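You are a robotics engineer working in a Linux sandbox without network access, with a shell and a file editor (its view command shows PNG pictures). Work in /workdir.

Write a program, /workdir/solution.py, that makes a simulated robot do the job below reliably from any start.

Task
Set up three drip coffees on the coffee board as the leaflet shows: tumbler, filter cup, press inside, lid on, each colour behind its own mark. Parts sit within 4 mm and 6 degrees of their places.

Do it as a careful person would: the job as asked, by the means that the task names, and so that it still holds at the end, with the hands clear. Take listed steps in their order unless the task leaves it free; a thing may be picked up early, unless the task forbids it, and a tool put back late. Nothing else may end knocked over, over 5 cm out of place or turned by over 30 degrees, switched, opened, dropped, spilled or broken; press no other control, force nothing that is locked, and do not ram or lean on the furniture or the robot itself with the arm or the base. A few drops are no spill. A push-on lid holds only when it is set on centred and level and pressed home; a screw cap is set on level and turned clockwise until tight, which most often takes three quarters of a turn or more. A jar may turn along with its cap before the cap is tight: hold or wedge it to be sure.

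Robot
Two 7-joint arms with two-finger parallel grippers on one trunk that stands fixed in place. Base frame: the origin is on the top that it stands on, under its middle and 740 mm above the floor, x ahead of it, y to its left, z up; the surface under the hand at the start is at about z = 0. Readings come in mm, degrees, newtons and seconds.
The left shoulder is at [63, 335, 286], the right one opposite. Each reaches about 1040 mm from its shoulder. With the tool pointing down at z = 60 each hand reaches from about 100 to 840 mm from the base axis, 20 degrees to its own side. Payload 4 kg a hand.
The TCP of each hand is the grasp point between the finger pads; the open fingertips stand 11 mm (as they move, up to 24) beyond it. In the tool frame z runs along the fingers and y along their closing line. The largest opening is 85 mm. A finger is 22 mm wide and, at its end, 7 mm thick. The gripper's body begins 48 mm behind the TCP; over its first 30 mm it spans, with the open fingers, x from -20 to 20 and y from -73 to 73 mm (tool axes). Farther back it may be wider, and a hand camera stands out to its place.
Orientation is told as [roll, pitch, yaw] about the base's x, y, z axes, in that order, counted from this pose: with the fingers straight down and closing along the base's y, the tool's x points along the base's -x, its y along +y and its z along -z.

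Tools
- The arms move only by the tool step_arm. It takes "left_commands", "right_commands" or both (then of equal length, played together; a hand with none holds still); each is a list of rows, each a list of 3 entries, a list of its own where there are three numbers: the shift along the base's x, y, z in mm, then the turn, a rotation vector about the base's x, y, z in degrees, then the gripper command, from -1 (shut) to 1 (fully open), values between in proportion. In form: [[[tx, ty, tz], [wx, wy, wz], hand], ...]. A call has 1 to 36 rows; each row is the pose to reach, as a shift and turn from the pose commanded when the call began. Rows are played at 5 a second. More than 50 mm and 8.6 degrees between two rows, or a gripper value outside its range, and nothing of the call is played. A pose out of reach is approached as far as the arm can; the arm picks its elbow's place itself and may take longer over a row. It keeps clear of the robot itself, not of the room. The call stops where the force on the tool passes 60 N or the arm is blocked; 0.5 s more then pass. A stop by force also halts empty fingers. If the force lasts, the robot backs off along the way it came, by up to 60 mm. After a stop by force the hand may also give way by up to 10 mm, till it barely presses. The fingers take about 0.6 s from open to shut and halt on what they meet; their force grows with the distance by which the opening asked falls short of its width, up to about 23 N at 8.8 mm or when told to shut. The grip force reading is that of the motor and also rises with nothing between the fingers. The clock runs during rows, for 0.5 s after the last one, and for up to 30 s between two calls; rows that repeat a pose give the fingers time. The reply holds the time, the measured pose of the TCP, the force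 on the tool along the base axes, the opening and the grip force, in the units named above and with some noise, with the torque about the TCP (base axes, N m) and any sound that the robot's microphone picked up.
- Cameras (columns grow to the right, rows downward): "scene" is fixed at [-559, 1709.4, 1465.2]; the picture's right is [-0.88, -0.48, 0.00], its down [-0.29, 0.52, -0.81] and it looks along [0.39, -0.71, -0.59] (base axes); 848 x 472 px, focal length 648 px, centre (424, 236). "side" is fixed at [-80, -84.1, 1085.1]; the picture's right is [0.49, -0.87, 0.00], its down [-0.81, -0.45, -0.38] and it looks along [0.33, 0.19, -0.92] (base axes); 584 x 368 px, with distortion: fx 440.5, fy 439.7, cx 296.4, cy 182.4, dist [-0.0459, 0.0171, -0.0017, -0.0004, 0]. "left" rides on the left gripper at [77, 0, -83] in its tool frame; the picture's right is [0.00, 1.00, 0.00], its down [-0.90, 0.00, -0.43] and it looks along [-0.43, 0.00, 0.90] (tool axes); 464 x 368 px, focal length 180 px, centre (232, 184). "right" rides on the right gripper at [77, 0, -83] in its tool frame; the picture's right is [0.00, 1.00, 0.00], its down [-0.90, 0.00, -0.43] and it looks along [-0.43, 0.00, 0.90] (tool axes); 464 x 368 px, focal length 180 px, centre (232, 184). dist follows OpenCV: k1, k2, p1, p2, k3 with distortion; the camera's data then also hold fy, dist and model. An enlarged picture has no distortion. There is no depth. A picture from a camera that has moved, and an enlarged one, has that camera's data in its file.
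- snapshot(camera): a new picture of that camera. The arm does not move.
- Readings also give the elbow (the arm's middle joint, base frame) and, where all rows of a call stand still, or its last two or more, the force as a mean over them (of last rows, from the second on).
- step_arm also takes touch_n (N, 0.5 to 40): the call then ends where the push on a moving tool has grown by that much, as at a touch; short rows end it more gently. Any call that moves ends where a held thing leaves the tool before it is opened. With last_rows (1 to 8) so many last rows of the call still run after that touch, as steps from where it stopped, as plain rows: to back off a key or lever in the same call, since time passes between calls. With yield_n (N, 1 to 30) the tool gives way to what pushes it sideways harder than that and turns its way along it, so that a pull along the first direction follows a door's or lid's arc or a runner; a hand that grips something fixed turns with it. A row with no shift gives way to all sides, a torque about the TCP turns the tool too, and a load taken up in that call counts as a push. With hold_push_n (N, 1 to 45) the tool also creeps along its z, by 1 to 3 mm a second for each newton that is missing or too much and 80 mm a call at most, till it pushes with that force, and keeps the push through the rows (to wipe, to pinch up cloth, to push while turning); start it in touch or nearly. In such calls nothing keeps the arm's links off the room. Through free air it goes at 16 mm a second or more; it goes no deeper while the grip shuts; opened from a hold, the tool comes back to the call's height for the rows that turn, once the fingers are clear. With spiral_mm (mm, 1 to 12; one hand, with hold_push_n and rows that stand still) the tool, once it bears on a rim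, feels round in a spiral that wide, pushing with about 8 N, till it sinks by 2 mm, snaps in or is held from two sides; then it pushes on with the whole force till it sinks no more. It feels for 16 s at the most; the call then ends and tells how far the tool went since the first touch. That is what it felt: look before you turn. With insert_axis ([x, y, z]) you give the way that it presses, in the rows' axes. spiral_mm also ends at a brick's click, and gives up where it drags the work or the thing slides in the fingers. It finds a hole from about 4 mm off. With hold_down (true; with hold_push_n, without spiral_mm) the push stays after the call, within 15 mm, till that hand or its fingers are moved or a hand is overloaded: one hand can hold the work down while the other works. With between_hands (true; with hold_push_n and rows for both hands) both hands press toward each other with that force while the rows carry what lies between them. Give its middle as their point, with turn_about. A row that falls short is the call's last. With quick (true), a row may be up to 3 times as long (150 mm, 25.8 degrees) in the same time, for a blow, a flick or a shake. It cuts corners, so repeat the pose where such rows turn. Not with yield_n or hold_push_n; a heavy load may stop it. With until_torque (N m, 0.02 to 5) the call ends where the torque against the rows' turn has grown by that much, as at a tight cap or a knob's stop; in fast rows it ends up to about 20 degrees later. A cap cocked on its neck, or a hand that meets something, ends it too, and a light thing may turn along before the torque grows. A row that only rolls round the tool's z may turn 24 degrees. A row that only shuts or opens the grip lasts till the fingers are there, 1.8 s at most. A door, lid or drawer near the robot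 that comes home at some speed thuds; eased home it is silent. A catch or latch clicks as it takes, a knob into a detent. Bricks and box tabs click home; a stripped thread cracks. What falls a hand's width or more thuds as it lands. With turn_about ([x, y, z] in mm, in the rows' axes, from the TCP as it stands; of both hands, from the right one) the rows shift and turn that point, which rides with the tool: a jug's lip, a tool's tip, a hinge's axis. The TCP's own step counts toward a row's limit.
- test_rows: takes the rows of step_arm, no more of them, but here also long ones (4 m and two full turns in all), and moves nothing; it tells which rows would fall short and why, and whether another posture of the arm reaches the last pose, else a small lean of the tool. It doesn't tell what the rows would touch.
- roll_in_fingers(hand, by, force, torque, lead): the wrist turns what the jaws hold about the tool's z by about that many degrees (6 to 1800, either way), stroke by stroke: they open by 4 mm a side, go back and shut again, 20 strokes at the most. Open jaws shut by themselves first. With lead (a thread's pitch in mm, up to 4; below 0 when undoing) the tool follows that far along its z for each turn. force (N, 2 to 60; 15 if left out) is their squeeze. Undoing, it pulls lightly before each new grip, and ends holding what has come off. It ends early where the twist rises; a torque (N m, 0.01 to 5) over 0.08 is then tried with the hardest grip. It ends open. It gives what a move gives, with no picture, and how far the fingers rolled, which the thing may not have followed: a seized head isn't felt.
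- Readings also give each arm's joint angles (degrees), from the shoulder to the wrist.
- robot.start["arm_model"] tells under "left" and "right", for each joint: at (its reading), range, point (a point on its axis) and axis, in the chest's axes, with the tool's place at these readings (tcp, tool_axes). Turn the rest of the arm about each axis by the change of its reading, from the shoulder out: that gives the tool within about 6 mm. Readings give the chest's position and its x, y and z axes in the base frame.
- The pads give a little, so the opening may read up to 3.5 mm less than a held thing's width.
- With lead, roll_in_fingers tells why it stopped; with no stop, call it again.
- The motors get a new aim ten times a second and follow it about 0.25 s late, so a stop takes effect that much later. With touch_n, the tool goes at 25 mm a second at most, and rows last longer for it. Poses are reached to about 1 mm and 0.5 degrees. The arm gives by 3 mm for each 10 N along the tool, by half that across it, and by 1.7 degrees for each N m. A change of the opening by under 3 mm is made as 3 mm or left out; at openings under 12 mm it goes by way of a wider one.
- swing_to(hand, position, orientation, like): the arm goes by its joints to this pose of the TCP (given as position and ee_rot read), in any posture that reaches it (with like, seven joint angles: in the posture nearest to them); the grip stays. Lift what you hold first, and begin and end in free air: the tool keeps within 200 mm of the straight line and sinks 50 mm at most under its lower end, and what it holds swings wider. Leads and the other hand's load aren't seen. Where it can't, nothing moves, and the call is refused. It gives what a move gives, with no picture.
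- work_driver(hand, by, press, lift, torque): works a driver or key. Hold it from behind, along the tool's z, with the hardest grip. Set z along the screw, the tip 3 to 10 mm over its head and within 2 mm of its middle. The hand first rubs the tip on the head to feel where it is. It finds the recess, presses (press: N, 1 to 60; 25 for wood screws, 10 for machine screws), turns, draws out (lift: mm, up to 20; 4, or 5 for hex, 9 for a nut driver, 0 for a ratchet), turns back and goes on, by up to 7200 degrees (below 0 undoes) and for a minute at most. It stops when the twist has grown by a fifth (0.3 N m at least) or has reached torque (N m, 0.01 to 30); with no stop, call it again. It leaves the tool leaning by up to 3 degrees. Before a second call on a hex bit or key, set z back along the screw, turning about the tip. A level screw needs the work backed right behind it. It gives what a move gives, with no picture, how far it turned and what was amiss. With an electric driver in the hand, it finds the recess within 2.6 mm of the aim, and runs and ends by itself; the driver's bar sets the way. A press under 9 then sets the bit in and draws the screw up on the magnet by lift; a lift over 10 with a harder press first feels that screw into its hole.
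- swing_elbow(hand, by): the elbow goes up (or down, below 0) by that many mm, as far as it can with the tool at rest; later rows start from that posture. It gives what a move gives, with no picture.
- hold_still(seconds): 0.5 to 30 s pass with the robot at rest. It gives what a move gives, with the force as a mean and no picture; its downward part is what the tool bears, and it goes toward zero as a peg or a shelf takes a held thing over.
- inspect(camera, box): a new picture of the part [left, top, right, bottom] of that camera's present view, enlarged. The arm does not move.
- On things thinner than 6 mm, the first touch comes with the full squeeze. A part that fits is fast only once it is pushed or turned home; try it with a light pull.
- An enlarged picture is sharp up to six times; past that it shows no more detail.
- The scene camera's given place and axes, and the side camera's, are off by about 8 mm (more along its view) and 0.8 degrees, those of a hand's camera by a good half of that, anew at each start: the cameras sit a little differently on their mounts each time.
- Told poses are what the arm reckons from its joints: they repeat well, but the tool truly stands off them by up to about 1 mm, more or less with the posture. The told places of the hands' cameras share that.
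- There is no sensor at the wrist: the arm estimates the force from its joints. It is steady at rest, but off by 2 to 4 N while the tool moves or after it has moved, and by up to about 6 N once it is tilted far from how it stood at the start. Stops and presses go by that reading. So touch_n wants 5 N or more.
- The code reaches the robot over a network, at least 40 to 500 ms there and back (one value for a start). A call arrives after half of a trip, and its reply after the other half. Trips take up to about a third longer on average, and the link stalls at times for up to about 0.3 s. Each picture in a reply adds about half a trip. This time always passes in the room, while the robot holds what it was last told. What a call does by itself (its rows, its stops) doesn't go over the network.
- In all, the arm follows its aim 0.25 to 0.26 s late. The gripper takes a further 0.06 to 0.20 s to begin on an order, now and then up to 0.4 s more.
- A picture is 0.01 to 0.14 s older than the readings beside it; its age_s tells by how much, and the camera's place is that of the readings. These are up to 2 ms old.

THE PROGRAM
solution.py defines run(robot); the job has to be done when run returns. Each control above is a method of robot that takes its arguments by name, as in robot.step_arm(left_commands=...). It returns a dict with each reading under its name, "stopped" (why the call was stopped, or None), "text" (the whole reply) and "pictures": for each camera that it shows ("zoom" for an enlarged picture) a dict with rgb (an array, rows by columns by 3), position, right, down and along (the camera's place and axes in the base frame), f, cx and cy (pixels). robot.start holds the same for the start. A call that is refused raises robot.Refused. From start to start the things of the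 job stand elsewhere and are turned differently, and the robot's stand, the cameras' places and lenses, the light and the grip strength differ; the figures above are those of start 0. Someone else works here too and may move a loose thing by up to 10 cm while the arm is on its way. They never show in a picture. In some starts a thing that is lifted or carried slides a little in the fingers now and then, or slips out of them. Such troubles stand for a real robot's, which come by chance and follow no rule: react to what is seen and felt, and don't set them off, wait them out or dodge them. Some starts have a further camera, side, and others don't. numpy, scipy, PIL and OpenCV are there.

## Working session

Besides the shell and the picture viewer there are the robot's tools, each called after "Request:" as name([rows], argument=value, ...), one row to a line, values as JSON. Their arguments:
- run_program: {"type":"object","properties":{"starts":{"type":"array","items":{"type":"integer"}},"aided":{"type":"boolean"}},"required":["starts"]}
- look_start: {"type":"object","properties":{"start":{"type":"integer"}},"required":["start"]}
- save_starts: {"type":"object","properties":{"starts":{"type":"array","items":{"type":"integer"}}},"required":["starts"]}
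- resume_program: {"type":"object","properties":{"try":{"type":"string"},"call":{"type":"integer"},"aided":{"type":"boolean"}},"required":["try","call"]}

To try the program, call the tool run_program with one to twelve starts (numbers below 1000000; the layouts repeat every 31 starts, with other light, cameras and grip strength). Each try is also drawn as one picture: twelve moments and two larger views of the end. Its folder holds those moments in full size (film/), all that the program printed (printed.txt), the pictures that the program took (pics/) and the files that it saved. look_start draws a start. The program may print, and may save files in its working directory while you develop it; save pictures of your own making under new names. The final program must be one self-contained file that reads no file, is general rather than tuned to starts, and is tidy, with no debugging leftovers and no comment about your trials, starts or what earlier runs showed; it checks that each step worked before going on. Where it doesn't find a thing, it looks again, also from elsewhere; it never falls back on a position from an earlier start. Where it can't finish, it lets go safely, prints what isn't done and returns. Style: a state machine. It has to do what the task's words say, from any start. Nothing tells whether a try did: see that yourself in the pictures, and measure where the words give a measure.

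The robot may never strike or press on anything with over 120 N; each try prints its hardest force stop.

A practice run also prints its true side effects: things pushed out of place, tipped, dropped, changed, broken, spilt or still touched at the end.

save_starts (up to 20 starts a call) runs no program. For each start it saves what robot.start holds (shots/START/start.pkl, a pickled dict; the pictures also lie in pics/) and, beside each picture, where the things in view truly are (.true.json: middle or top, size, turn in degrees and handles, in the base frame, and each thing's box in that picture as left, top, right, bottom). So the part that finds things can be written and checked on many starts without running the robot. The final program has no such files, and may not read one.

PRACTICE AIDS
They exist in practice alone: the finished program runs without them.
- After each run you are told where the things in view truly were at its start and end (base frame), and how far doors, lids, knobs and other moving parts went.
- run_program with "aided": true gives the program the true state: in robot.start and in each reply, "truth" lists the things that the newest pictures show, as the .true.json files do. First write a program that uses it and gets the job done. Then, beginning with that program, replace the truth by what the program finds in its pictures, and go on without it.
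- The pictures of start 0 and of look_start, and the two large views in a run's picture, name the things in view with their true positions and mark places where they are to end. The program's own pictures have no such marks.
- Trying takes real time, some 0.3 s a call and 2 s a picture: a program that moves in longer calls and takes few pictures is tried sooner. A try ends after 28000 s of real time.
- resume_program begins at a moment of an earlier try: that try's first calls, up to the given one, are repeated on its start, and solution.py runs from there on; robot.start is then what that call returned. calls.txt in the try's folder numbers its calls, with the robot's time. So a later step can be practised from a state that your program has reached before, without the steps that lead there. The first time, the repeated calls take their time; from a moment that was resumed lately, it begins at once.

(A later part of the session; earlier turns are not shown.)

```bash
cd /workdir && ls && wc -l src/* && cat src/a_head.py src/b_arm.py
```

```text
cal0.pkl
dbg.py
exlib.py
g1.py
g2.py
g3.py
g4.py
mont.py
pics
plantest.py
runs
shots
solution.py
src
start0
tbl.py
v
  167 src/a_head.py
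  223 src/b_arm.py
  178 src/c_room.py
  568 total
"""Set up three drip coffees on the coffee board, in the leaflet's order.

The hand cameras find the room and the parts and are calibrated on the board.
Every part is measured before it is taken, again in the fingers, and once more
in its place.  Lengths are in mm and angles in degrees, in the base frame.
A tool pose is [x, y, z, yaw, lean]: the lean is about the closing line, so the
pads always stand upright.
"""
import itertools
from dataclasses import dataclass, field

import cv2
import numpy as np
from scipy import ndimage
from scipy.spatial.transform import Rotation

# ---------------------------------------------------------------- the things


@dataclass(frozen=True, eq=False)
class Kind:
    """A round part.  Heights count from its underside."""
    name: str
    height: float
    radius: float
    outline: tuple      # (radius, from height, to height) of the cylinders that enclose it
    rings: tuple        # (radius, height, look) of the circles seen from above
    seat: float         # height of its underside over the table when it is in place
    entry: float        # how far it sinks into what takes it
    width: float        # what the fingers close on
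    pinch: float        # height of the middle of the fingertips when they hold it
    wide: float         # opening to take it
    release: float      # opening to let it go
    coloured: bool


TUMBLER = Kind("tumbler", 78.0, 29.0, ((29.0, 0.0, 78.0),),
               ((28.0, 77.0, "line"), (23.2, 23.0, "step")),
               16.0, 6.0, 57.3, 42.0, 85.0, 74.0, False)
CUP = Kind("cup", 66.0, 40.5, ((40.5, 5.0, 10.0), (28.5, 0.0, 66.0)),
           ((25.6, 65.7, "rise"), (28.2, 65.5, "step"), (40.5, 8.0, "step")),
           88.0, 6.0, 57.0, 30.0, 85.0, 74.0, True)
PRESS = Kind("press", 29.0, 23.5, ((23.5, 0.0, 4.0), (7.2, 0.0, 29.0)),
             ((23.5, 3.5, "step"), (6.5, 28.6, "step")),
             116.5, 37.5, 14.2, 19.0, 36.0, 19.0, False)
LID = Kind("lid", 30.0, 30.0, ((30.0, 0.0, 11.0), (8.4, 0.0, 30.0)),
           ((30.0, 6.6, "step"), (7.8, 28.5, "step")),
           148.0, 6.0, 16.3, 17.0, 38.0, 30.0, True)
ORDER = (TUMBLER, CUP, PRESS, LID)
COLOURS = ("silver", "gold", "red")

BOARD_HALF = np.array([170.0, 55.0])
BOARD_TOP = 22.0
RECESSES = np.array([[-105.0, 8.0], [0.0, 8.0], [105.0, 8.0]])
RECESS_RADIUS = 26.15
MARKS = np.array([[-105.0, -41.0], [0.0, -41.0], [105.0, -41.0]])
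MARK_HALF = np.array([24.1, 8.1])

LEAFLET_HALF = np.array([210.0, 96.5])
LEAFLET_TOP = 265.0
LEAFLET_RUN = 134.0


@dataclass(eq=False)
class Part:
    kind: Kind
    colour: str
    foot: np.ndarray                    # middle of its underside
    axis: np.ndarray = field(default_factory=lambda: np.array([0.0, 0.0, 1.0]))
    slot: int = None                    # the stack that it stands in

    @property
    def name(self):
        return f"{self.colour} {self.kind.name}" if self.kind.coloured else self.kind.name

    @property
    def tilt(self):
        return float(np.degrees(np.arccos(np.clip(self.axis[2], -1, 1))))

    @property
    def middle(self):
        return self.foot + self.axis * self.kind.height / 2


class Trouble(Exception):
    """A step did not go as it should."""


# ------------------------------------------------------------------ geometry

UP = np.array([0.0, 0.0, 1.0])


def norm(v):
    return np.linalg.norm(v, axis=-1)


def unit(v):
    return v / np.maximum(norm(v), 1e-9)[..., None]


def dot(a, b):
    return (a * b).sum(-1)


def wrap(angle):
    return (angle + 180.0) % 360.0 - 180.0


def heading(angle):
    a = np.radians(angle)
    return np.stack([np.cos(a), np.sin(a), np.zeros_like(a)], -1)


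def bearing(v):
    return np.degrees(np.arctan2(v[..., 1], v[..., 0]))


def grid(*axes):
    return np.stack(np.meshgrid(*axes, indexing="ij"), -1).reshape(-1, len(axes)).astype(float)


def to_base(frame, points):
    """Points given in a level frame [x, y, yaw], in the base frame."""
    frame = np.asarray(frame, float)[..., None, :]
    along, across = heading(frame[..., 2]), heading(frame[..., 2] + 90.0)
    return (frame * [1, 1, 0] + along * points[..., :1] + across * points[..., 1:2]
            + UP * points[..., 2:])


def to_frame(frame, points):
    d = points - [frame[0], frame[1], 0.0]
    return np.stack([d @ heading(frame[2]), d @ heading(frame[2] + 90.0), d[..., 2]], -1)


def at_height(xy, z):
    xy = np.asarray(xy, float)[..., :2]
    return np.concatenate([xy, np.full(xy.shape[:-1] + (1,), float(z))], -1)


def box_gap(points, low, high):
    d = np.maximum(np.asarray(low) - points, points - np.asarray(high))
    return norm(np.maximum(d, 0)) + np.minimum(d.max(-1), 0)


def rod_gap(points, a, b):
    t = np.clip(dot(points - a, b - a) / dot(b - a, b - a), 0, 1)
    return norm(points - a - t[..., None] * (b - a))


def part_gap(points, part):
    d = points - part.foot
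    along = d @ part.axis
    out = norm(d - along[..., None] * part.axis)
    return np.min([box_gap(np.stack([out, along], -1), (-r, low), (r, high))
                   for r, low, high in part.kind.outline], 0)


def circle(foot, axis, radius, height, count):
    """Points of a circle round an axis, and their outward directions."""
    foot, axis = np.asarray(foot, float)[..., None, :], np.asarray(axis, float)[..., None, :]
    u = unit(np.cross(axis, [0.6, 0.64, 0.48]))
    a = np.arange(count)[:, None] * 2 * np.pi / count
    out = u * np.cos(a) + np.cross(axis, u) * np.sin(a)
    return foot + height * axis + radius * out, out


# ------------------------------------------------------------------ the arms

DOWN = np.diag([-1.0, 1.0, -1.0])
LENS = np.array([77.0, 0.0, -83.0])
LENS_AXES = Rotation.from_euler("xyz", [-25.5, 0.0, 90.0], degrees=True).as_matrix()
FULL_OPEN = 85.0
SPAN = (250.0, 724.0)                   # usable distances from shoulder to wrist
MAST = ((np.array([0.0, 0.0, -40.0]), np.array([0.0, 0.0, 30.0]), 52.0),
        (np.array([-12.0, 0.0, 100.0]), np.array([-240.0, 0.0, 1020.0]), 24.0))
MAST_BRACKET = ((-110.0, -27.0, 40.0), (74.0, 27.0, 108.0))


def tool_axes(poses):
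    """The tool's x, y and z axes as columns."""
    ahead, lean = heading(poses[..., 3]), np.radians(poses[..., 4:5])
    return np.stack([np.sin(lean) * UP - np.cos(lean) * ahead, heading(poses[..., 3] + 90.0),
                     -np.sin(lean) * ahead - np.cos(lean) * UP], -1)


def pose_from(position, axes):
    return np.array([*position, bearing(axes[:, 1]) - 90.0,
                     np.degrees(np.arctan2(axes[2, 0], -axes[2, 2]))])


def moved(poses, shift):
    return np.concatenate([poses[..., :3] + shift, poses[..., 3:]], -1)


def from_tool(poses, points):
    return poses[..., None, :3] + points @ np.swapaxes(tool_axes(poses), -1, -2)


def fingertip(opening):
    """How far the fingertips stand beyond the TCP."""
    return np.sqrt(57.15 ** 2 - (opening / 2 - 5.6) ** 2) - 32.7


def hand_balls(opening):
    """Balls [x, y, z, radius] in the tool frame that enclose the hand."""
    tip, pad, share = fingertip(opening), opening / 2, opening / FULL_OPEN
    finger = [(x, pad + 6.5, tip - back, r) for x in (-5, 5)
              for back, r in ((6, 7.5), (17, 8.5), (30, 8.5))]
    finger += [(0, pad + 20, tip - 48, 16), (0, 42 + 22 * share, -40 - 20 * share, 17),
               (0, 52 + 9 * share, -60 - 24 * share, 17), (0, 18, -72, 26), (62, 28, -149, 23)]
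    body = [(0, 0, -115, 42), (0, 0, -155, 44), (0, 0, -195, 46), (0, 0, -235, 48),
            (0, 0, -275, 52), (0, 0, -310, 62), (-40, 0, -100, 27), (82, 0, -96, 25),
            (55, 0, -115, 18), (62, 0, -149, 23)]
    return np.array(finger + [(x, -y, z, r) for x, y, z, r in finger] + body, float)


@dataclass(eq=False)
class Hold:
    """A part as it sits in the fingers, in the tool frame."""
    part: Part
    foot: np.ndarray
    axis: np.ndarray

    @classmethod
    def planned(cls, part, lean):
        """The hold that results from taking an upright part with this lean."""
        kind, a = part.kind, np.radians(lean)
        axis = np.array([np.sin(a), 0.0, -np.cos(a)])
        if kind.width > 30:
            return cls(part, np.array([0, 0, fingertip(kind.width) - 19]) - axis * (kind.pinch + 19), axis)
        rise = max(0.0, 9.0 * abs(np.sin(a)) - 1.5)
        return cls(part, np.array([0, 0, fingertip(kind.width) - 5]) - axis * (kind.pinch + 5 + rise), axis)

    @property
    def lean(self):
        """The lean of the tool that holds the part upright."""
        return float(np.degrees(np.arctan2(self.axis[0], -self.axis[2])))

    def pose(self, foot, yaw):
        """The tool poses at which the part stands upright on this foot."""
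        yaw = np.asarray(yaw, float)
        poses = np.stack([0 * yaw] * 3 + [yaw, self.lean + 0 * yaw], -1)
        return moved(poses, foot - tool_axes(poses) @ self.foot)

    def balls(self):
        points = [circle(self.foot, self.axis, r - 4, z, 12 if r > 10 else 3)[0]
                  for r, low, high in self.part.kind.outline
                  for z in np.linspace(low + 2, high - 2, 1 + int((high - low) // 25))]
        return np.pad(np.concatenate(points), ((0, 0), (0, 1)), constant_values=4.5)


class Arm:
    """One arm: its postures and the rows that move it."""

    def __init__(self, robot, name):
        self.robot, self.name = robot, name
        model = robot.start["arm_model"][name]
        joints = np.array(model["point"]) + robot.start["chest position"]
        self.shoulder = np.array([*joints[0, :2], joints[1, 2]])
        self.upper, self.fore = norm(joints[3] - joints[1]), norm(joints[5] - joints[3])
        self.hand = norm(np.array(model["tcp"]) - model["point"][5])
        self.roll_sign = np.sign(np.dot(model["axis"][6], model["tool_axes"][2]))
        self.mount = np.zeros(6)        # how the camera sits off its told place
        self.asked = FULL_OPEN
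        self.hold = None
        self.rest = None
        self.read(robot.start)
        self.aim = self.position, self.axes

    def read(self, reply):
        key = self.name + "_"
        self.position = np.array(reply[key + "position"])
        self.axes = Rotation.from_euler("xyz", reply[key + "ee_rot"], degrees=True).as_matrix() @ DOWN
        self.pose = pose_from(self.position, self.axes)
        self.opening = reply[key + "opening"]
        self.force = np.array(reply[key + "wrist_force"])
        self.elbow = np.array(reply[key + "elbow"])
        self.roll = self.roll_sign * reply[key + "joint angles"][6]

    def rods(self, pose=None):
        """The arm as rods (from, to, radius), as it stands or at a pose."""
        elbow = self.elbow if pose is None else self.posture(pose)["elbow"]
        pose = self.pose if pose is None else pose
        wrist, palm, lens = from_tool(pose, np.array([[0, 0, -self.hand], [0, 0, -50], [70, 0, -120]]))
        return [(self.shoulder * [1, 1, 0], self.shoulder, 50.0), (self.shoulder, elbow, 66.0),
                (elbow, wrist, 62.0), (wrist, palm, 62.0), (palm, lens, 62.0)]

    def posture(self, poses):
        """The posture with the elbow up: places, span, wrist bend, twist and roll."""
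        axes = tool_axes(poses)
        wrist = poses[..., :3] - self.hand * axes[..., 2]
        d = wrist - self.shoulder
        span, out = norm(d), heading(bearing(d))
        s = np.clip(span, self.upper - self.fore + 1, self.upper + self.fore - 0.1)
        rise = (np.arctan2(d[..., 2], norm(d[..., :2]))
                + np.arccos((self.upper ** 2 + s ** 2 - self.fore ** 2) / (2 * self.upper * s)))
        elbow = self.shoulder + self.upper * (np.cos(rise)[..., None] * out + np.sin(rise)[..., None] * UP)
        fore, side = unit(wrist - elbow), np.cross(UP, out)
        hinge = unit(np.cross(fore, axes[..., 2]))
        return {"wrist": wrist, "elbow": elbow, "span": span, "radius": norm(d[..., :2]),
                "bend": np.degrees(np.arccos(np.clip(dot(fore, axes[..., 2]), -1, 1))),
                "twist": np.degrees(np.arccos(np.clip(dot(hinge, side), -1, 1))),
                "roll": np.degrees(np.arctan2(dot(hinge, axes[..., 0]), -dot(hinge, axes[..., 1])))}

    def strain(self, poses):
        """Zero in easy postures, growing towards the joints' ends, infinite past them."""
        p = self.posture(poses)
        roll = np.abs(p["roll"])
        excess = np.stack([(285 - p["span"]) / (285 - SPAN[0]), (p["span"] - 680) / (SPAN[1] - 680),
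                           (24 - p["bend"]) / 15, (p["bend"] - 98) / 14, (p["twist"] - 35) / 50,
                           (roll - 105) / 55, (170 - p["radius"]) / 70])
        return np.where(excess.max(0) > 1, np.inf, (np.maximum(excess, 0) ** 2).sum(0))

    def polar(self, pose, roll=0.0):
        """A pose as the wrist's bearing and radius, height, yaw from that bearing, lean."""
        d = pose[:3] - self.hand * tool_axes(pose)[:, 2] - self.shoulder
        turn = wrap(pose[3] - bearing(d) + 180.0 + roll) - 180.0 - roll
        return np.array([bearing(d), norm(d[:2]), pose[2], turn, pose[4]])

    def sweep(self, a, b):
        """The poses on the way between two polar poses, kept within reach."""
        count = 2 + int(np.max(np.abs(b - a) / [2.0, 12.0, 12.0, 6.0, 3.0]))
        angle, radius, z, turn, lean = np.linspace(a, b, count).T
        rise = z + self.hand * np.cos(np.radians(lean)) - self.shoulder[2]
        limits = [np.sqrt(np.maximum(span ** 2 - rise ** 2, 0)) for span in (SPAN[0] + 0.1, SPAN[1] - 0.1)]
        wrist = self.shoulder + heading(angle) * np.clip(radius, *limits)[:, None] + UP * rise[:, None]
        poses = np.column_stack([wrist, angle + turn, lean])
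        return moved(poses, self.hand * tool_axes(poses)[..., 2])

    def rows(self, poses):
        shifts = poses[:, :3] - self.aim[0]
        turns = Rotation.from_matrix(tool_axes(poses) @ self.aim[1].T).as_rotvec(degrees=True)
        grip = float(np.clip(2 * self.asked / FULL_OPEN - 1, -1, 1))
        return [[s.tolist(), t.tolist(), grip] for s, t in zip(shifts, turns)]

    def reaches(self, legs):
        """Whether the robot itself finds every pose of these legs within reach."""
        poses = np.concatenate(legs)
        rows = self.rows(poses[np.unique(np.linspace(0, len(poses) - 1, 30).round().astype(int))])
        try:
            return "fall short" not in self.robot.test_rows(**{self.name + "_commands": rows})["text"]
        except self.robot.Refused:
            return True

    def play(self, poses, **options):
        """Play one call; returns why it was stopped, or None."""
        reply = self.robot.step_arm(**{self.name + "_commands": self.rows(poses)}, **options)
        self.read(reply)
        goal, axes = poses[-1, :3], tool_axes(poses[-1])
        share = 1.0 if reply["stopped"] or norm(self.position - goal) > 3 else 0.3
        slack = Rotation.from_matrix(self.axes @ axes.T).as_rotvec()
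        self.aim = goal + share * (self.position - goal), Rotation.from_rotvec(share * slack).as_matrix() @ axes
        return reply["stopped"]

    def follow(self, poses, speed, **options):
        """Follow dense poses at this speed (mm a second), easing in and out."""
        poses = np.vstack([pose_from(*self.aim), poses])
        poses[:, 3] = np.unwrap(poses[:, 3], period=360.0)
        steps = np.diff(poses, axis=0)
        effort = np.maximum(norm(steps[:, :3]) / (speed / 5), norm(steps[:, 3:]) / min(7.5, speed / 20))
        along = np.concatenate([[0.0], np.cumsum(effort + 1e-6)])
        cuts = np.linspace(0, along[-1], 2 + int(along[-1] // 22))
        for begin, end in zip(cuts, cuts[1:]):
            n = int(np.ceil(end - begin)) + 2
            pace = np.minimum(np.minimum(np.arange(1, n + 1), np.arange(n, 0, -1)), 3.0)
            marks = begin + (end - begin) * np.append(np.cumsum(pace), pace.sum()) / pace.sum()
            stop = self.play(np.column_stack([np.interp(marks, along, c) for c in poses.T]), **options)
            if stop:
                return stop
        return None

    def line(self, goal, speed, **options):
        """Go straight to a pose nearby."""
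        return self.follow(goal[None], speed, **options)

    def fingers(self, opening):
        """Drive the fingers to an opening with the arm at rest."""
        self.asked = opening
        return self.play(np.tile(pose_from(*self.aim), (5, 1)))

    def raise_elbow(self):
        if self.posture(self.pose)["elbow"][2] - self.elbow[2] > 6:
            try:
                self.read(self.robot.swing_elbow(hand=self.name, by=150))
            except self.robot.Refused:
                return
            self.aim = self.position, self.axes
```

```bash
cd /workdir && cat src/c_room.py plantest.py exlib.py
```

```text
# ------------------------------------------------------- the room and the ways

YAWS = np.arange(0.0, 360.0, 15.0)
LEANS = (0.0, -8.0, 8.0, -15.0, 15.0, -22.0, 22.0, -28.0, 28.0, -34.0, 34.0, -40.0)
LEAST_GAP = 4.0
OVERHEAD = 340.0                        # a height of the TCP that clears all on the table


class Room:
    """What is known to stand about, and the poses and ways that keep clear of it."""

    def __init__(self, arms):
        self.arms = arms
        self.wall = None                # bearing and distance of the table's edge at the wall
        self.leaflet = None             # [x, y, yaw], its y axis pointing to its back
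        self.board = None               # [x, y, yaw], its y axis pointing away from the marks
        self.marks = None
        self.parts = []

    def other(self, arm):
        return next(a for a in self.arms if a is not arm)

    def slot(self, index, z=0.0):
        return to_base(self.board, at_height(RECESSES, z))[index]

    def stack(self, index):
        return [part for part in self.parts if part.slot == index]

    def leaflet_gap(self, points):
        local = to_frame(self.leaflet, points)
        face = unit(np.array([0.0, -LEAFLET_TOP, LEAFLET_RUN]))
        return np.maximum(box_gap(local, (*-LEAFLET_HALF, -50.0), (*LEAFLET_HALF, LEAFLET_TOP)),
                          (local + [0.0, LEAFLET_HALF[1], 0.0]) @ face)

    def gap(self, points, skip=()):
        """Distance of points from the furniture, the mast and the parts."""
        gaps = [box_gap(points, *MAST_BRACKET)] + [rod_gap(points, a, b) - r for a, b, r in MAST]
        if self.wall is not None:
            gaps.append(self.wall[1] - 15.0 - points @ heading(self.wall[0]))
        if self.leaflet is not None:
            gaps.append(self.leaflet_gap(points) - 8.0)
        if self.board is not None and "board" not in skip:
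            gaps.append(box_gap(to_frame(self.board, points), (*-BOARD_HALF, -50.0), (*BOARD_HALF, BOARD_TOP)))
        gaps += [part_gap(points, part) for part in self.parts if part not in skip]
        return np.min(gaps, 0)

    def clearance(self, arm, poses, opening, hold=None, skip=(), resting=False):
        """The least distance of the arm and its load from anything else, for each pose.

        With resting, the other arm is taken to stand at its place of rest.
        """
        balls = hand_balls(opening)
        hand = len(balls)
        if hold is not None:
            balls, skip = np.vstack([balls, hold.balls()]), (*skip, hold.part)
        points, radii = from_tool(poses, balls[:, :3]), balls[:, 3]
        p = arm.posture(poses)
        wrist, elbow = p["wrist"][..., None, :], p["elbow"][..., None, :]
        own = np.minimum(rod_gap(points, arm.shoulder * [1, 1, 0], arm.shoulder) - 48.0,
                         rod_gap(points, arm.shoulder, elbow) - 58.0) - radii
        table = points[..., :hand, 2] - radii[:hand] + 8.0
        share = np.linspace(0, 0.75, 4)[:, None]
        points = np.concatenate([points, elbow + share * (wrist - elbow),
                                 elbow + share[1:] * (arm.shoulder - elbow)], -2)
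        radii = np.concatenate([radii, np.full(7, 80.0)])
        other = self.other(arm)
        rods = other.rods(other.rest if resting else None)
        gaps = np.min([self.gap(points, skip)] + [rod_gap(points, a, b) - r for a, b, r in rods], 0)
        return np.min([(gaps - radii).min(-1), own.min(-1), table.min(-1)], 0)

    def cost(self, arm, poses, opening, **known):
        """How awkward poses are; infinite where they are out of reach or not clear."""
        cost = arm.strain(poses)
        within = np.isfinite(cost)
        if within.any():
            gap = self.clearance(arm, poses[within], opening, **known)
            cost[within] += np.where(gap < LEAST_GAP, np.inf, 2.0 * np.clip(1 - gap / 35.0, 0, 1) ** 2)
        return cost

    def ways(self, arm, goal, skip=()):
        """Clear ways (up, across, down) from where the arm stands, the best first."""
        opening = arm.opening if arm.hold else max(arm.opening, arm.asked)
        start, end = arm.polar(arm.pose, arm.roll), arm.polar(goal, float(arm.posture(goal)["roll"]))
        middle = float(bearing(heading(end[0]) + heading(start[0]) + heading(0.0) * 1.5))
        start[0], end[0] = middle + wrap(start[0] - middle), middle + wrap(end[0] - middle)
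        low = max(start[2], end[2])
        ends = self.clearance(arm, np.array([arm.pose, goal]), opening, arm.hold, skip)
        found = []
        for top, bulge in itertools.product(low + np.array([0, 25, 50, 80, 120, 160, 210, 270]), (0, 70, -70, 150)):
            if top > max(low, 420.0):
                continue
            corners = [start, start.copy(), (start + end) / 2, end.copy(), end]
            for corner in corners[1:4]:
                corner[2] = top
            corners[2][1] += bulge
            legs = [arm.sweep(a, b) for a, b in zip(corners, corners[1:])]
            legs = [legs[0], np.vstack(legs[1:3]), legs[3]]
            poses = np.vstack(legs)
            posture = arm.posture(poses)
            roll = np.abs(np.unwrap(posture["roll"], period=360.0) - posture["roll"][0] - start[3] * 0)
            if (posture["bend"].min() < min(7.0, posture["bend"][0]) or posture["bend"].max() > 115
                    or posture["twist"].max() > 100 or posture["radius"].min() < 90 or roll.max() > 340):
                continue
            gap = self.clearance(arm, poses, opening, arm.hold, skip)
            near = [norm(from_tool(poses, np.array([[0, 0, 0], LENS])) - from_tool(p, np.array([[0, 0, 0], LENS]))
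                         ).max(-1) for p in (poses[0], poses[-1])]
            wanted = np.min([np.full(len(gap), 30.0), ends[0] - 1 + 0.15 * near[0], ends[1] - 1 + 0.15 * near[1]], 0)
            if (gap >= np.minimum(wanted, 8.0)).all():
                price = (top - low) / 60 + abs(bulge) / 70 + np.max(wanted - gap).clip(0) / 3
                found.append((price, [leg for leg in legs if np.ptp(leg, axis=0).max() > 0.5]))
                if price < 1e-9:
                    yield found.pop()[1]
        for _, legs in sorted(found, key=lambda way: way[0]):
            yield legs

    def choose_rest(self, arm):
        """A pose of rest, folded up high and turned away from the work."""
        angles = np.arange(-150.0, 151.0, 10.0)
        poses = np.column_stack([at_height(arm.shoulder + 250.0 * heading(angles), OVERHEAD + 20),
                                 angles - 180.0, 0 * angles])
        away = np.abs(angles - np.sign(arm.shoulder[1]) * 65.0)
        if self.wall is not None:
            away += np.where(poses[:, :3] @ heading(self.wall[0]) > self.wall[1] - 170.0, 500.0, 0.0)
        away += np.where(np.abs(poses[:, 1]) < abs(arm.shoulder[1]), 300.0, 0.0)
        return poses[np.argmin(away)]

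    def taking(self, hold, yaws):
        """Poses to take a part at: hovering, and round it."""
        grasp = hold.pose(hold.part.foot, yaws)
        return moved(grasp, UP * (hold.part.kind.height - hold.part.kind.pinch + 38.0)), grasp

    def setting(self, hold, foot, yaws):
        """Poses to set a part down at: with the place in sight, just over it, and down."""
        kind = hold.part.kind
        down = hold.pose(foot, yaws)
        entry = kind.entry if foot[2] > 1 else 0.0
        pose = hold.pose(np.zeros(3), 180.0)
        lens = from_tool(pose, LENS[None])[0]
        slope = min((lens[0] - r) / (lens[2] - low) for r, low, _ in kind.outline)
        aside = max(0.0, lens[0] - slope * (lens[2] + 32.0) + 30.0)
        sight = moved(down, UP * (entry + 32.0) + aside * heading(yaws))
        return sight, moved(down, UP * (entry + 10.0)), down

    def taking_costs(self, arm, hold, **known):
        part = hold.part
        skip = (part, *(self.stack(part.slot) if part.slot is not None else ()))
        hover, grasp = self.taking(hold, YAWS)
        opening = part.kind.wide if part.slot is None else part.kind.release
        poses = np.array([hover, (hover + grasp) / 2, grasp])
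        return self.cost(arm, poses, opening, skip=skip, **known).max(0)

    def setting_costs(self, arm, hold, foot, slot, **known):
        skip = ("board", *self.stack(slot)) if slot is not None else ()
        sight, over, down = self.setting(hold, foot, YAWS)
        kind = hold.part.kind
        passing = moved(over, UP * 22.0)
        carried = self.cost(arm, np.array([sight, (sight + passing) / 2, passing]), kind.width, hold=hold,
                            skip=skip, **known).max(0)
        opened = self.cost(arm, np.array([moved(down, UP * 70.0), over, down]), kind.release,
                           skip=(*skip, hold.part), **known).max(0)
        return np.maximum(carried, opened)

    def grasps(self, part, foot, slot):
        """Ways to bring a part to a foot, as (cost, arm, hold, yaw), the best first."""
        found = []
        for arm, lean in itertools.product(self.arms, LEANS):
            if part.kind is PRESS and (slot is not None or part.slot is not None) and abs(lean) > 10:
                continue
            hold = Hold.planned(part, lean)
            take = self.taking_costs(arm, hold, resting=True)
            if np.isfinite(take).any():
                put = self.setting_costs(arm, hold, foot, slot, resting=True)
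                roll = np.abs(arm.posture(hold.pose(part.foot, YAWS))["roll"])
                total = take + put.min() + (lean / 22.0) ** 2 + roll / 900.0
                found += [(total[i], arm, hold, YAWS[i]) for i in np.argsort(total)[:3] if np.isfinite(total[i])]
        return sorted(found, key=lambda way: way[0])


import pickle,json,glob,time,sys
exec(''.join(open(f'src/{n}.py').read() for n in('a_head','b_arm','c_room')))
np.set_printoptions(precision=1,suppress=True,linewidth=170)
class Rb: pass
def world(s):
    rb=Rb(); rb.start=pickle.load(open(f'shots/{s}/start.pkl','rb'))
    T={}
    for f in glob.glob(f'shots/{s}/pics/*.true.json'):
        for t in json.load(open(f))['things']: T[(t['name'],tuple(t['centre']))]=t
    arms=[Arm(rb,'left'),Arm(rb,'right')]; room=Room(arms)
    for t in T.values():
        c=np.array(t['centre'])
        if t['name']=='coffee board': room.board=np.array([*c[:2],t['yaw']])
        elif t['name']=='leaflet': room.leaflet=np.array([*c[:2],t['yaw']])
        else: room.parts.append(Part([k for k in ORDER if k.name in t['name']][0],'x',at_height(c,0)))
    room.wall=(0.,760.) if s!=22 else (50.,520.)
    for a in arms: a.rest=room.choose_rest(a)
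    return room
def put(arm,p):
    arm.pose=p.copy(); P=arm.posture(p); arm.elbow=P['elbow']; arm.roll=float(P['roll'])
if __name__=='__main__':
  for s in range(31):
    room=world(s); t0=time.time(); out=[]
    for a in room.arms: put(a,a.rest)
    for kind in ORDER:
        for slot,part in enumerate([p for p in room.parts if p.kind is kind]):
            foot=room.slot(slot,kind.seat)
            g=room.grasps(part,foot,slot)
            if not g:
                out.append(f'{kind.name[0]}:NONE{part.foot[:2]}'); part.foot=foot; part.slot=slot; continue
            c,arm,hold,yaw=g[0]; o=room.other(arm); put(o,o.rest)
            arm.opening=arm.asked=kind.wide
            hover,grasp=room.taking(hold,yaw)
            w1=next(room.ways(arm,hover),None); put(arm,moved(grasp,UP*25)); arm.hold=hold; arm.opening=kind.width
            pc=room.setting_costs(arm,hold,foot,slot); y=YAWS[pc.argmin()]
            sight,over,down=room.setting(hold,foot,y)
            w2=next(room.ways(arm,sight),None); put(arm,moved(down,UP*70)); arm.hold=None
            part.foot=foot; part.slot=slot
            out.append(f"{kind.name[0]}:{arm.name[0].upper()}{hold.lean:.0f}/{c:.1f}"+('' if w1 else '!W1')+('' if w2 else '!W2'))
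    print(s,' '.join(out),f'{time.time()-t0:.0f}s')
import numpy as np, cv2, pickle
from scipy.spatial.transform import Rotation as Rot, Slerp
R0=np.diag([-1.,1,-1])
def tool(yaw,lean=0,roll=0):
    return Rot.from_euler('xyz',[roll,lean,yaw],degrees=True).as_matrix()@R0
def proj(p,X):
    d=np.array(X,float)-p['position']
    z=d@p['along']
    return np.stack([p['cx']+p['f']*(d@p['right'])/z, p['cy']+p['f']*(d@p['down'])/z],-1)
class B:
    def __init__(s,robot):
        s.r=robot; s.st=robot.start; s.grip={'left':1,'right':1}; s.log=[]; s.cam={}
    def pose(s,h):
        return np.array(s.st[h+'_position']), Rot.from_euler('xyz',s.st[h+'_ee_rot'],degrees=True).as_matrix()@R0
    def go(s,h,p=None,R=None,g=None,step=40,**kw):
        p0,Ra=s.pose(h)
        p=p0 if p is None else np.array(p,float); R=Ra if R is None else R
        if g is not None: s.grip[h]=g
        w=Rot.from_matrix(R@Ra.T).as_rotvec(degrees=True)
        n=int(min(36,max(2,np.ceil(np.linalg.norm(p-p0)/step),np.ceil(np.linalg.norm(w)/7))))
        rows=[[list((p-p0)*k/n),list(w*k/n),s.grip[h]] for k in range(1,n+1)]
        if g is not None: rows=(rows+[rows[-1]]*4)[:36]
        s.st=s.r.step_arm(**{h+'_commands':rows},**kw)
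        q,Q=s.pose(h)
        print(h,np.round(p,1),'err',np.round(q-p,1),(s.st['stopped'] or '')[:60],s.st[h+'_opening'],s.st[h+'_wrist_force']) if (kw or g is not None or s.st['stopped'] or np.abs(q-p).max()>2) else 0
        return s.st
    def swing(s,h,p,e,like=None):
        kw={} if like is None else dict(like=like)
        s.st=s.r.swing_to(hand=h,position=list(p),orientation=list(e),**kw)
        print('swing',s.st['text'])
    def keep(s,tag,r,pic):
        s.log.append(dict(tag=tag,pic=pic,st={k:v for k,v in s.st.items() if k not in('pictures','arm_model')},truth=r.get('truth')))
    def snap(s,c,tag=''):
        r=s.r.snapshot(camera=c); p=r['pictures'][c]; s.cam[c]=p; s.keep(tag+':'+c,r,p); return p
    def zoom(s,c,X,z,tag=''):
        if c in('left','right'):
            p,R=s.pose(c)
            cam=dict(position=p+R@[77,0,-83],right=R[:,1],down=R@[-.9,0,-.43],along=R@[-.43,0,.9],f=179.5,cx=232,cy=184); W,H=464,368
        else:
            cam=s.r.start['pictures'][c]; H,W=cam['rgb'].shape[:2]
        u,v=proj(cam,X); w,h=W/z/2,H/z/2
        u=np.clip(u,w,W-w); v=np.clip(v,h,H-h)
        r=s.r.inspect(camera=c,box=[float(u-w),float(v-h),float(u+w),float(v+h)]); p=r['pictures']['zoom']; s.keep(tag+':'+c,r,p); return p
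    def save(s): pickle.dump(s.log,open('log.pkl','wb'))
```

```bash
cd /workdir && cat g2.py g3.py mont.py tbl.py; python tbl.py 0 3; ls runs runs/006_start0 | head -40
```

```text
import pickle,cv2,numpy as np
from exlib import *
from mont import mont
from scipy.optimize import least_squares
from scipy.ndimage import map_coordinates, gaussian_filter1d
np.set_printoptions(precision=2,suppress=True,linewidth=160)
L=pickle.load(open('runs/005_start0/log.pkl','rb'))
def tp(l):
    h=l['tag'].split(':')[1]; s=l['st']
    return np.array(s[h+'_position']), Rot.from_euler('xyz',s[h+'_ee_rot'],degrees=True).as_matrix()@R0
def campose(l,c,mode):
    pic=l['pic']
    if mode=='cam':
        C=np.stack([pic['right'],pic['down'],pic['along']],1); p=pic['position']
    else:
        t,R=tp(l); p=t+R@[77,0,-83]; C=R@Rot.from_euler('xyz',[-25.5,0,90],degrees=True).as_matrix()
    return p+C@c[:3], C@Rot.from_rotvec(c[3:6],degrees=True).as_matrix()
def pr(l,c,mode,X):
    p,C=campose(l,c,mode); d=(X-p)@C; pic=l['pic']
    return d[...,:2]/d[...,2:]*pic['f']+[pic['cx'],pic['cy']]
def model(g):
    pitch,my,mw,mh,ry,rr,hw=g
    P=[];N=[];K=[]
    for k in(-1,0,1):
        for t in np.linspace(-.8,.8,12):
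            for s in(-1,1): P.append([k*pitch+t*mw,my+s*mh]);N.append([0,s]);K.append(0)
        for t in np.linspace(-.7,.7,6):
            for s in(-1,1): P.append([k*pitch+s*mw,my+t*mh]);N.append([s,0]);K.append(0)
        for a in np.arange(0,360,10):
            n=np.array([np.cos(np.radians(a)),np.sin(np.radians(a))]); P.append([k*pitch,ry]+rr*n);N.append(n);K.append(1)
    for t in np.linspace(-160,160,20):
        for s in(-1,1): P.append([t,s*hw]);N.append([0,s]);K.append(2)
    for t in np.linspace(-50,50,10):
        for s in(-1,1): P.append([s*170,t]);N.append([s,0]);K.append(2)
    return np.array(P),np.array(N,float),np.array(K)
def world(b,P,z=22):
    a=np.radians(b[2]); Rz=np.array([[np.cos(a),-np.sin(a)],[np.sin(a),np.cos(a)]])
    return np.c_[P@Rz.T+b[:2],np.full(len(P),z)]
def edges(im,q,n,w):
    t=np.arange(-w,w+.01,.5); S=q[:,None]+t[None,:,None]*n[:,None]
    pf=np.stack([map_coordinates(im[...,c].astype(float),[S[...,1]-.5,S[...,0]-.5],order=1,cval=np.nan) for c in range(3)],-1)
    g=np.linalg.norm(gaussian_filter1d(pf,1.6,axis=1,order=1),axis=-1)
    ok=~np.isnan(g).any(1); g=np.nan_to_num(g); i=g[:,1:-1].argmax(1)+1; r=np.arange(len(q))
    a,b,c=g[r,i-1],g[r,i],g[r,i+1]; d=t[i]+.5*np.clip(.5*(a-c)/np.minimum(a-2*b+c,-1e-9),-1,1)
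    return q+d[:,None]*n, ok&(b>2.5)
if __name__=='__main__':
  V=L[1:10:2]+[L[10]]+L[0:10:2]
  for mode in('cam','tcp'):
    x=np.r_[0,0,5,0,0,0, 310,128,26.5, 106,-44,24.5,8,6,26.5,55]
    x[:3]=[-4,-3,6]
    def shift(x,w):
        P,N,K=model(x[9:]); obs=[]
        for l in V:
            q=pr(l,x,mode,world(x[6:9],P)); t=pr(l,x,mode,world(x[6:9],P+N[:,::-1]*[1,-1]*.1))-q
            n=t[:,::-1]*[1,-1]; n/=np.linalg.norm(n,axis=1)[:,None]
            e,ok=edges(l['pic']['rgb'],q,n,max(2,w*l['pic']['f']/280)); obs.append((e,n,ok))
        return obs
    for w in(9,7,5,3,2,2):
        obs=shift(x,w)
        def res(x,split=False):
            P,N,K=model(x[9:]); X=world(x[6:9],P)
            r=[(((pr(l,x,mode,X)-e)*n).sum(1)*280/l['pic']['f'])[ok] for l,(e,n,ok) in zip(V,obs)]
            return r if split else np.concatenate(r)
        s=least_squares(res,x,loss='cauchy',f_scale=w/6); x=s.x
    print(mode,x,np.array([np.median(np.abs(r)) for r in res(x,True)]))
    # per-view camera shift
    P,N,K=model(x[9:]); X=world(x[6:9],P)
    for l,(e,n,ok) in zip(V,obs):
        f=lambda d:(((pr(l,x,mode,X+d)-e)*n).sum(1)*280/l['pic']['f'])[ok]
        s=least_squares(f,np.zeros(3),loss='cauchy',f_scale=.2); print('  ',l['tag'],s.x,np.median(abs(s.fun)).round(2), campose(l,x,'cam')[0]-campose(l,x,'tcp')[0])
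    ims=[]
    for l in V[:6]:
        im=cv2.resize(l['pic']['rgb'][...,::-1].copy(),None,fx=1.3,fy=1.3)
        for u in pr(l,x,mode,X)*1.3: cv2.circle(im,tuple(np.int32(u-.5)),1,(255,0,255),-1)
        ims.append(im)
    if mode=='cam': mont(ims,3,'v/a.png')
from g2 import *
L5=L
L=pickle.load(open('runs/006_start0/log.pkl','rb'))
cal={}
for h,V,x0 in (('left',L[0:4]+L5[1:10:2]+[L5[10]]+L[17:20],[3,-5,8.7,.2,0,0]),('right',L[4:8],[0,0,0,0,0,0])):
    mode='cam'
    x=np.r_[x0, 310.2,127.2,26.3, 105,-41,24.3,8.2,8,26.1,55]
    def shift(x,w):
        P,N,K=model(x[9:]); obs=[]
        for l in V:
            q=pr(l,x,mode,world(x[6:9],P)); t=pr(l,x,mode,world(x[6:9],P+N[:,::-1]*[1,-1]*.1))-q
            n=t[:,::-1]*[1,-1]; n/=np.linalg.norm(n,axis=1)[:,None]
            e,ok=edges(l['pic']['rgb'],q,n,max(2,w*l['pic']['f']/280)); obs.append((e,n,ok))
        return obs
    for w in(9,7,5,3,2,2):
        obs=shift(x,w)
        def res(x,split=False):
            P,N,K=model(x[9:]); X=world(x[6:9],P)
            r=[(((pr(l,x,mode,X)-e)*n).sum(1)*280/l['pic']['f'])[ok] for l,(e,n,ok) in zip(V,obs)]
            return r if split else np.concatenate(r+[[(x[9]-105)*100]])
        s=least_squares(res,x,loss='cauchy',f_scale=w/6); x=s.x
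    print(h,x,np.array([np.median(np.abs(r)) for r in res(x,True)]))
    P,N,K=model(x[9:]); X=world(x[6:9],P)
    for l,(e,n,ok) in zip(V,obs):
        f=lambda d:(((pr(l,x,mode,X+d)-e)*n).sum(1)*280/l['pic']['f'])[ok]
        s=least_squares(f,np.zeros(3),loss='cauchy',f_scale=.2); print('  ',l['tag'],s.x,np.median(abs(s.fun)).round(2), campose(l,x,'cam')[0]-campose(l,x,'tcp')[0])
    cal[h]=x[:6]
pickle.dump(cal,open('cal0.pkl','wb'))
def section(l,c,r0,r1,z0,z1,s,grid):
    h=l['tag'].split(':')[1]; p,C=campose(l,cal[h],'cam'); d=np.array(c[:2])-p[:2]; d/=np.linalg.norm(d); e=np.array([d[1],-d[0],0])
    u,v=np.meshgrid(np.arange(r0,r1,1/s),np.arange(z1,z0,-1/s))
    X=np.array(c,float)+u[...,None]*e+v[...,None]*[0,0,1]
    q=(pr(l,cal[h],'cam',X)-.5).astype('f4')
    im=cv2.remap(l['pic']['rgb'][...,::-1].copy(),q[...,0],q[...,1],cv2.INTER_CUBIC)
    im=(255*(im/255.)**.6).astype('u1')
    for g in np.arange(np.ceil(r0/grid)*grid,r1,grid): x=int((g-r0)*s); im[::3,x]=(255,255,0); cv2.putText(im,'%d'%g,(x,10),0,.35,(255,255,255))
    for g in np.arange(np.floor(z1/grid)*grid,z0,-grid): y=int((z1-g)*s); im[y,::3]=(255,255,0); cv2.putText(im,'%d'%g,(0,y),0,.35,(255,255,255))
    return im
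ims=[section(L[8],tp(dict(tag=':left',st=L[8]['st']))[0],-120,120,-35,205,2.5,20),section(L[9],tp(dict(tag=':left',st=L[9]['st']))[0],-120,120,-35,205,2.5,20),section(L[10],tp(dict(tag=':left',st=L[10]['st']))[0],-120,120,-35,205,2.5,20),
 section(L[11],[373,-75,0],-50,50,-15,85,6,10),section(L[12],[132,-98,0],-37.5,37.5,-20,55,8,10),section(L[14],[216,350,0],-30,30,-15,45,10,10),
 section(L5[24],tp(dict(tag=':left',st=L5[24]['st']))[0],-50,50,-70,30,6,10),section(L5[19],tp(dict(tag=':left',st=L5[19]['st']))[0],-50,50,-40,60,6,10),section(L5[32],tp(dict(tag=':right',st=L5[32]['st']))[0],-50,50,-65,35,6,10)]
mont(ims,3,'v/a.png')
import cv2,sys,numpy as np
def mont(ims,cols,out,scale=1.0,labels=None):
    ims=[cv2.imread(i) if isinstance(i,str) else i for i in ims]
    h=max(i.shape[0] for i in ims); w=max(i.shape[1] for i in ims)
    rows=(len(ims)+cols-1)//cols
    M=np.zeros((rows*h,cols*w,3),np.uint8)
    for k,i in enumerate(ims):
        if i.ndim==2: i=np.dstack([i]*3)
        M[k//cols*h:k//cols*h+i.shape[0],k%cols*w:k%cols*w+i.shape[1]]=i
        if labels: cv2.putText(M,str(labels[k]),(k%cols*w+4,k//cols*h+16),0,0.5,(255,0,255),1)
    if scale!=1: M=cv2.resize(M,None,fx=scale,fy=scale,interpolation=cv2.INTER_AREA if scale<1 else cv2.INTER_CUBIC)
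    cv2.imwrite(out,M)
if __name__=='__main__':
    import os
    mont(sys.argv[4:],int(sys.argv[2]),sys.argv[1],float(sys.argv[3]),[os.path.basename(a)[:-4] for a in sys.argv[4:]])
import json,glob,pickle,sys
for s in range(int(sys.argv[1]),int(sys.argv[2])):
    T={}
    for f in glob.glob(f'shots/{s}/pics/*.true.json'):
        for t in json.load(open(f))['things']:
            T[(t['name'],tuple(t['centre']))]=t
    d=pickle.load(open(f'shots/{s}/start.pkl','rb'))
    print('==',s,list(d['pictures']),d['left_position'],d['left_ee_rot'],d['right_position'],d['right_ee_rot'],d['chest position'])
    names=sorted(set(k[0] for k in T))
    for n in names:
        L=[t for k,t in T.items() if k[0]==n]
        print('  ',n,L[0]['size'],[ (int(t['centre'][0]),int(t['centre'][1]),int(t['yaw'])) for t in L], L[0]['foot_top_z'])
== 0 ['scene', 'right', 'left', 'side'] [472.4, 432.6, 343.8] [-0.1, -0.1, 0.0] [368.2, -78.2, 336.8] [0.0, 0.0, 0.0] [-0.1, -0.1, 285.8]
   coffee board [340.0, 110.0, 22.0] [(310, 128, 26)] [0.0, 22.0]
   filter cup [81.0, 81.0, 66.0] [(488, -89, -57), (374, -356, -68), (373, -75, -93)] [0.0, 66.0]
   filter lid [60.0, 60.0, 30.0] [(150, -241, -82), (132, -98, -89), (353, -215, -81)] [0.0, 30.0]
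   filter press [47.0, 47.0, 29.0] [(216, 350, 29), (196, 437, -59), (309, 473, -84)] [0.0, 29.0]
   leaflet [420.0, 193.0, 265.0] [(616, 219, -85)] [0.0, 265.0]
   milk tumbler [58.0, 58.0, 78.0] [(367, 338, -62), (419, 462, -80), (392, 544, -88)] [0.0, 78.0]
== 1 ['scene', 'right', 'left', 'side'] [418.8, 190.7, 335.9] [0.0, 0.0, 0.0] [424.8, -176.5, 317.3] [-0.1, -0.1, 0.0] [-0.0, -0.1, 285.7]
   coffee board [340.0, 110.0, 22.0] [(261, 3, -17)] [0.0, 22.0]
   filter cup [81.0, 81.0, 66.0] [(506, -185, -52), (240, -483, -94), (375, -196, -82)] [0.0, 66.0]
   filter lid [60.0, 60.0, 30.0] [(168, -272, -96), (222, -167, 108), (352, -335, -106)] [0.0, 30.0]
   filter press [47.0, 47.0, 29.0] [(244, 269, -105), (274, 363, -80), (268, 464, -87)] [0.0, 29.0]
   leaflet [420.0, 193.0, 265.0] [(587, 117, -86)] [0.0, 265.0]
   milk tumbler [58.0, 58.0, 78.0] [(354, 206, 70), (411, 338, -71), (451, 466, -99)] [0.0, 78.0]
== 2 ['scene', 'right', 'left', 'side'] [424.6, 177.0, 308.3] [0.0, 0.0, 0.0] [509.1, -188.9, 242.4] [0.0, 0.0, 0.1] [-0.1, 0.1, 285.9]
   coffee board [340.0, 110.0, 22.0] [(227, 50, -128)] [0.0, 22.0]
   filter cup [81.0, 81.0, 66.0] [(462, -304, -103), (435, -464, -87), (403, -192, -99)] [0.0, 66.0]
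   filter lid [60.0, 60.0, 30.0] [(171, -262, -86), (141, -174, -113), (304, -314, -95)] [0.0, 30.0]
   filter press [47.0, 47.0, 29.0] [(199, 312, -100), (284, 314, -114), (141, 437, -120)] [0.0, 29.0]
   leaflet [420.0, 193.0, 265.0] [(631, 42, -91)] [0.0, 265.0]
   milk tumbler [58.0, 58.0, 78.0] [(383, 266, -177), (471, 291, -115), (404, 480, -115)] [0.0, 78.0]
runs:
003_start0
004_start22
005_start0
006_start0
007_start0

runs/006_start0:
calls.txt
film
film.png
log.pkl
pics
printed.txt
solution.py
```

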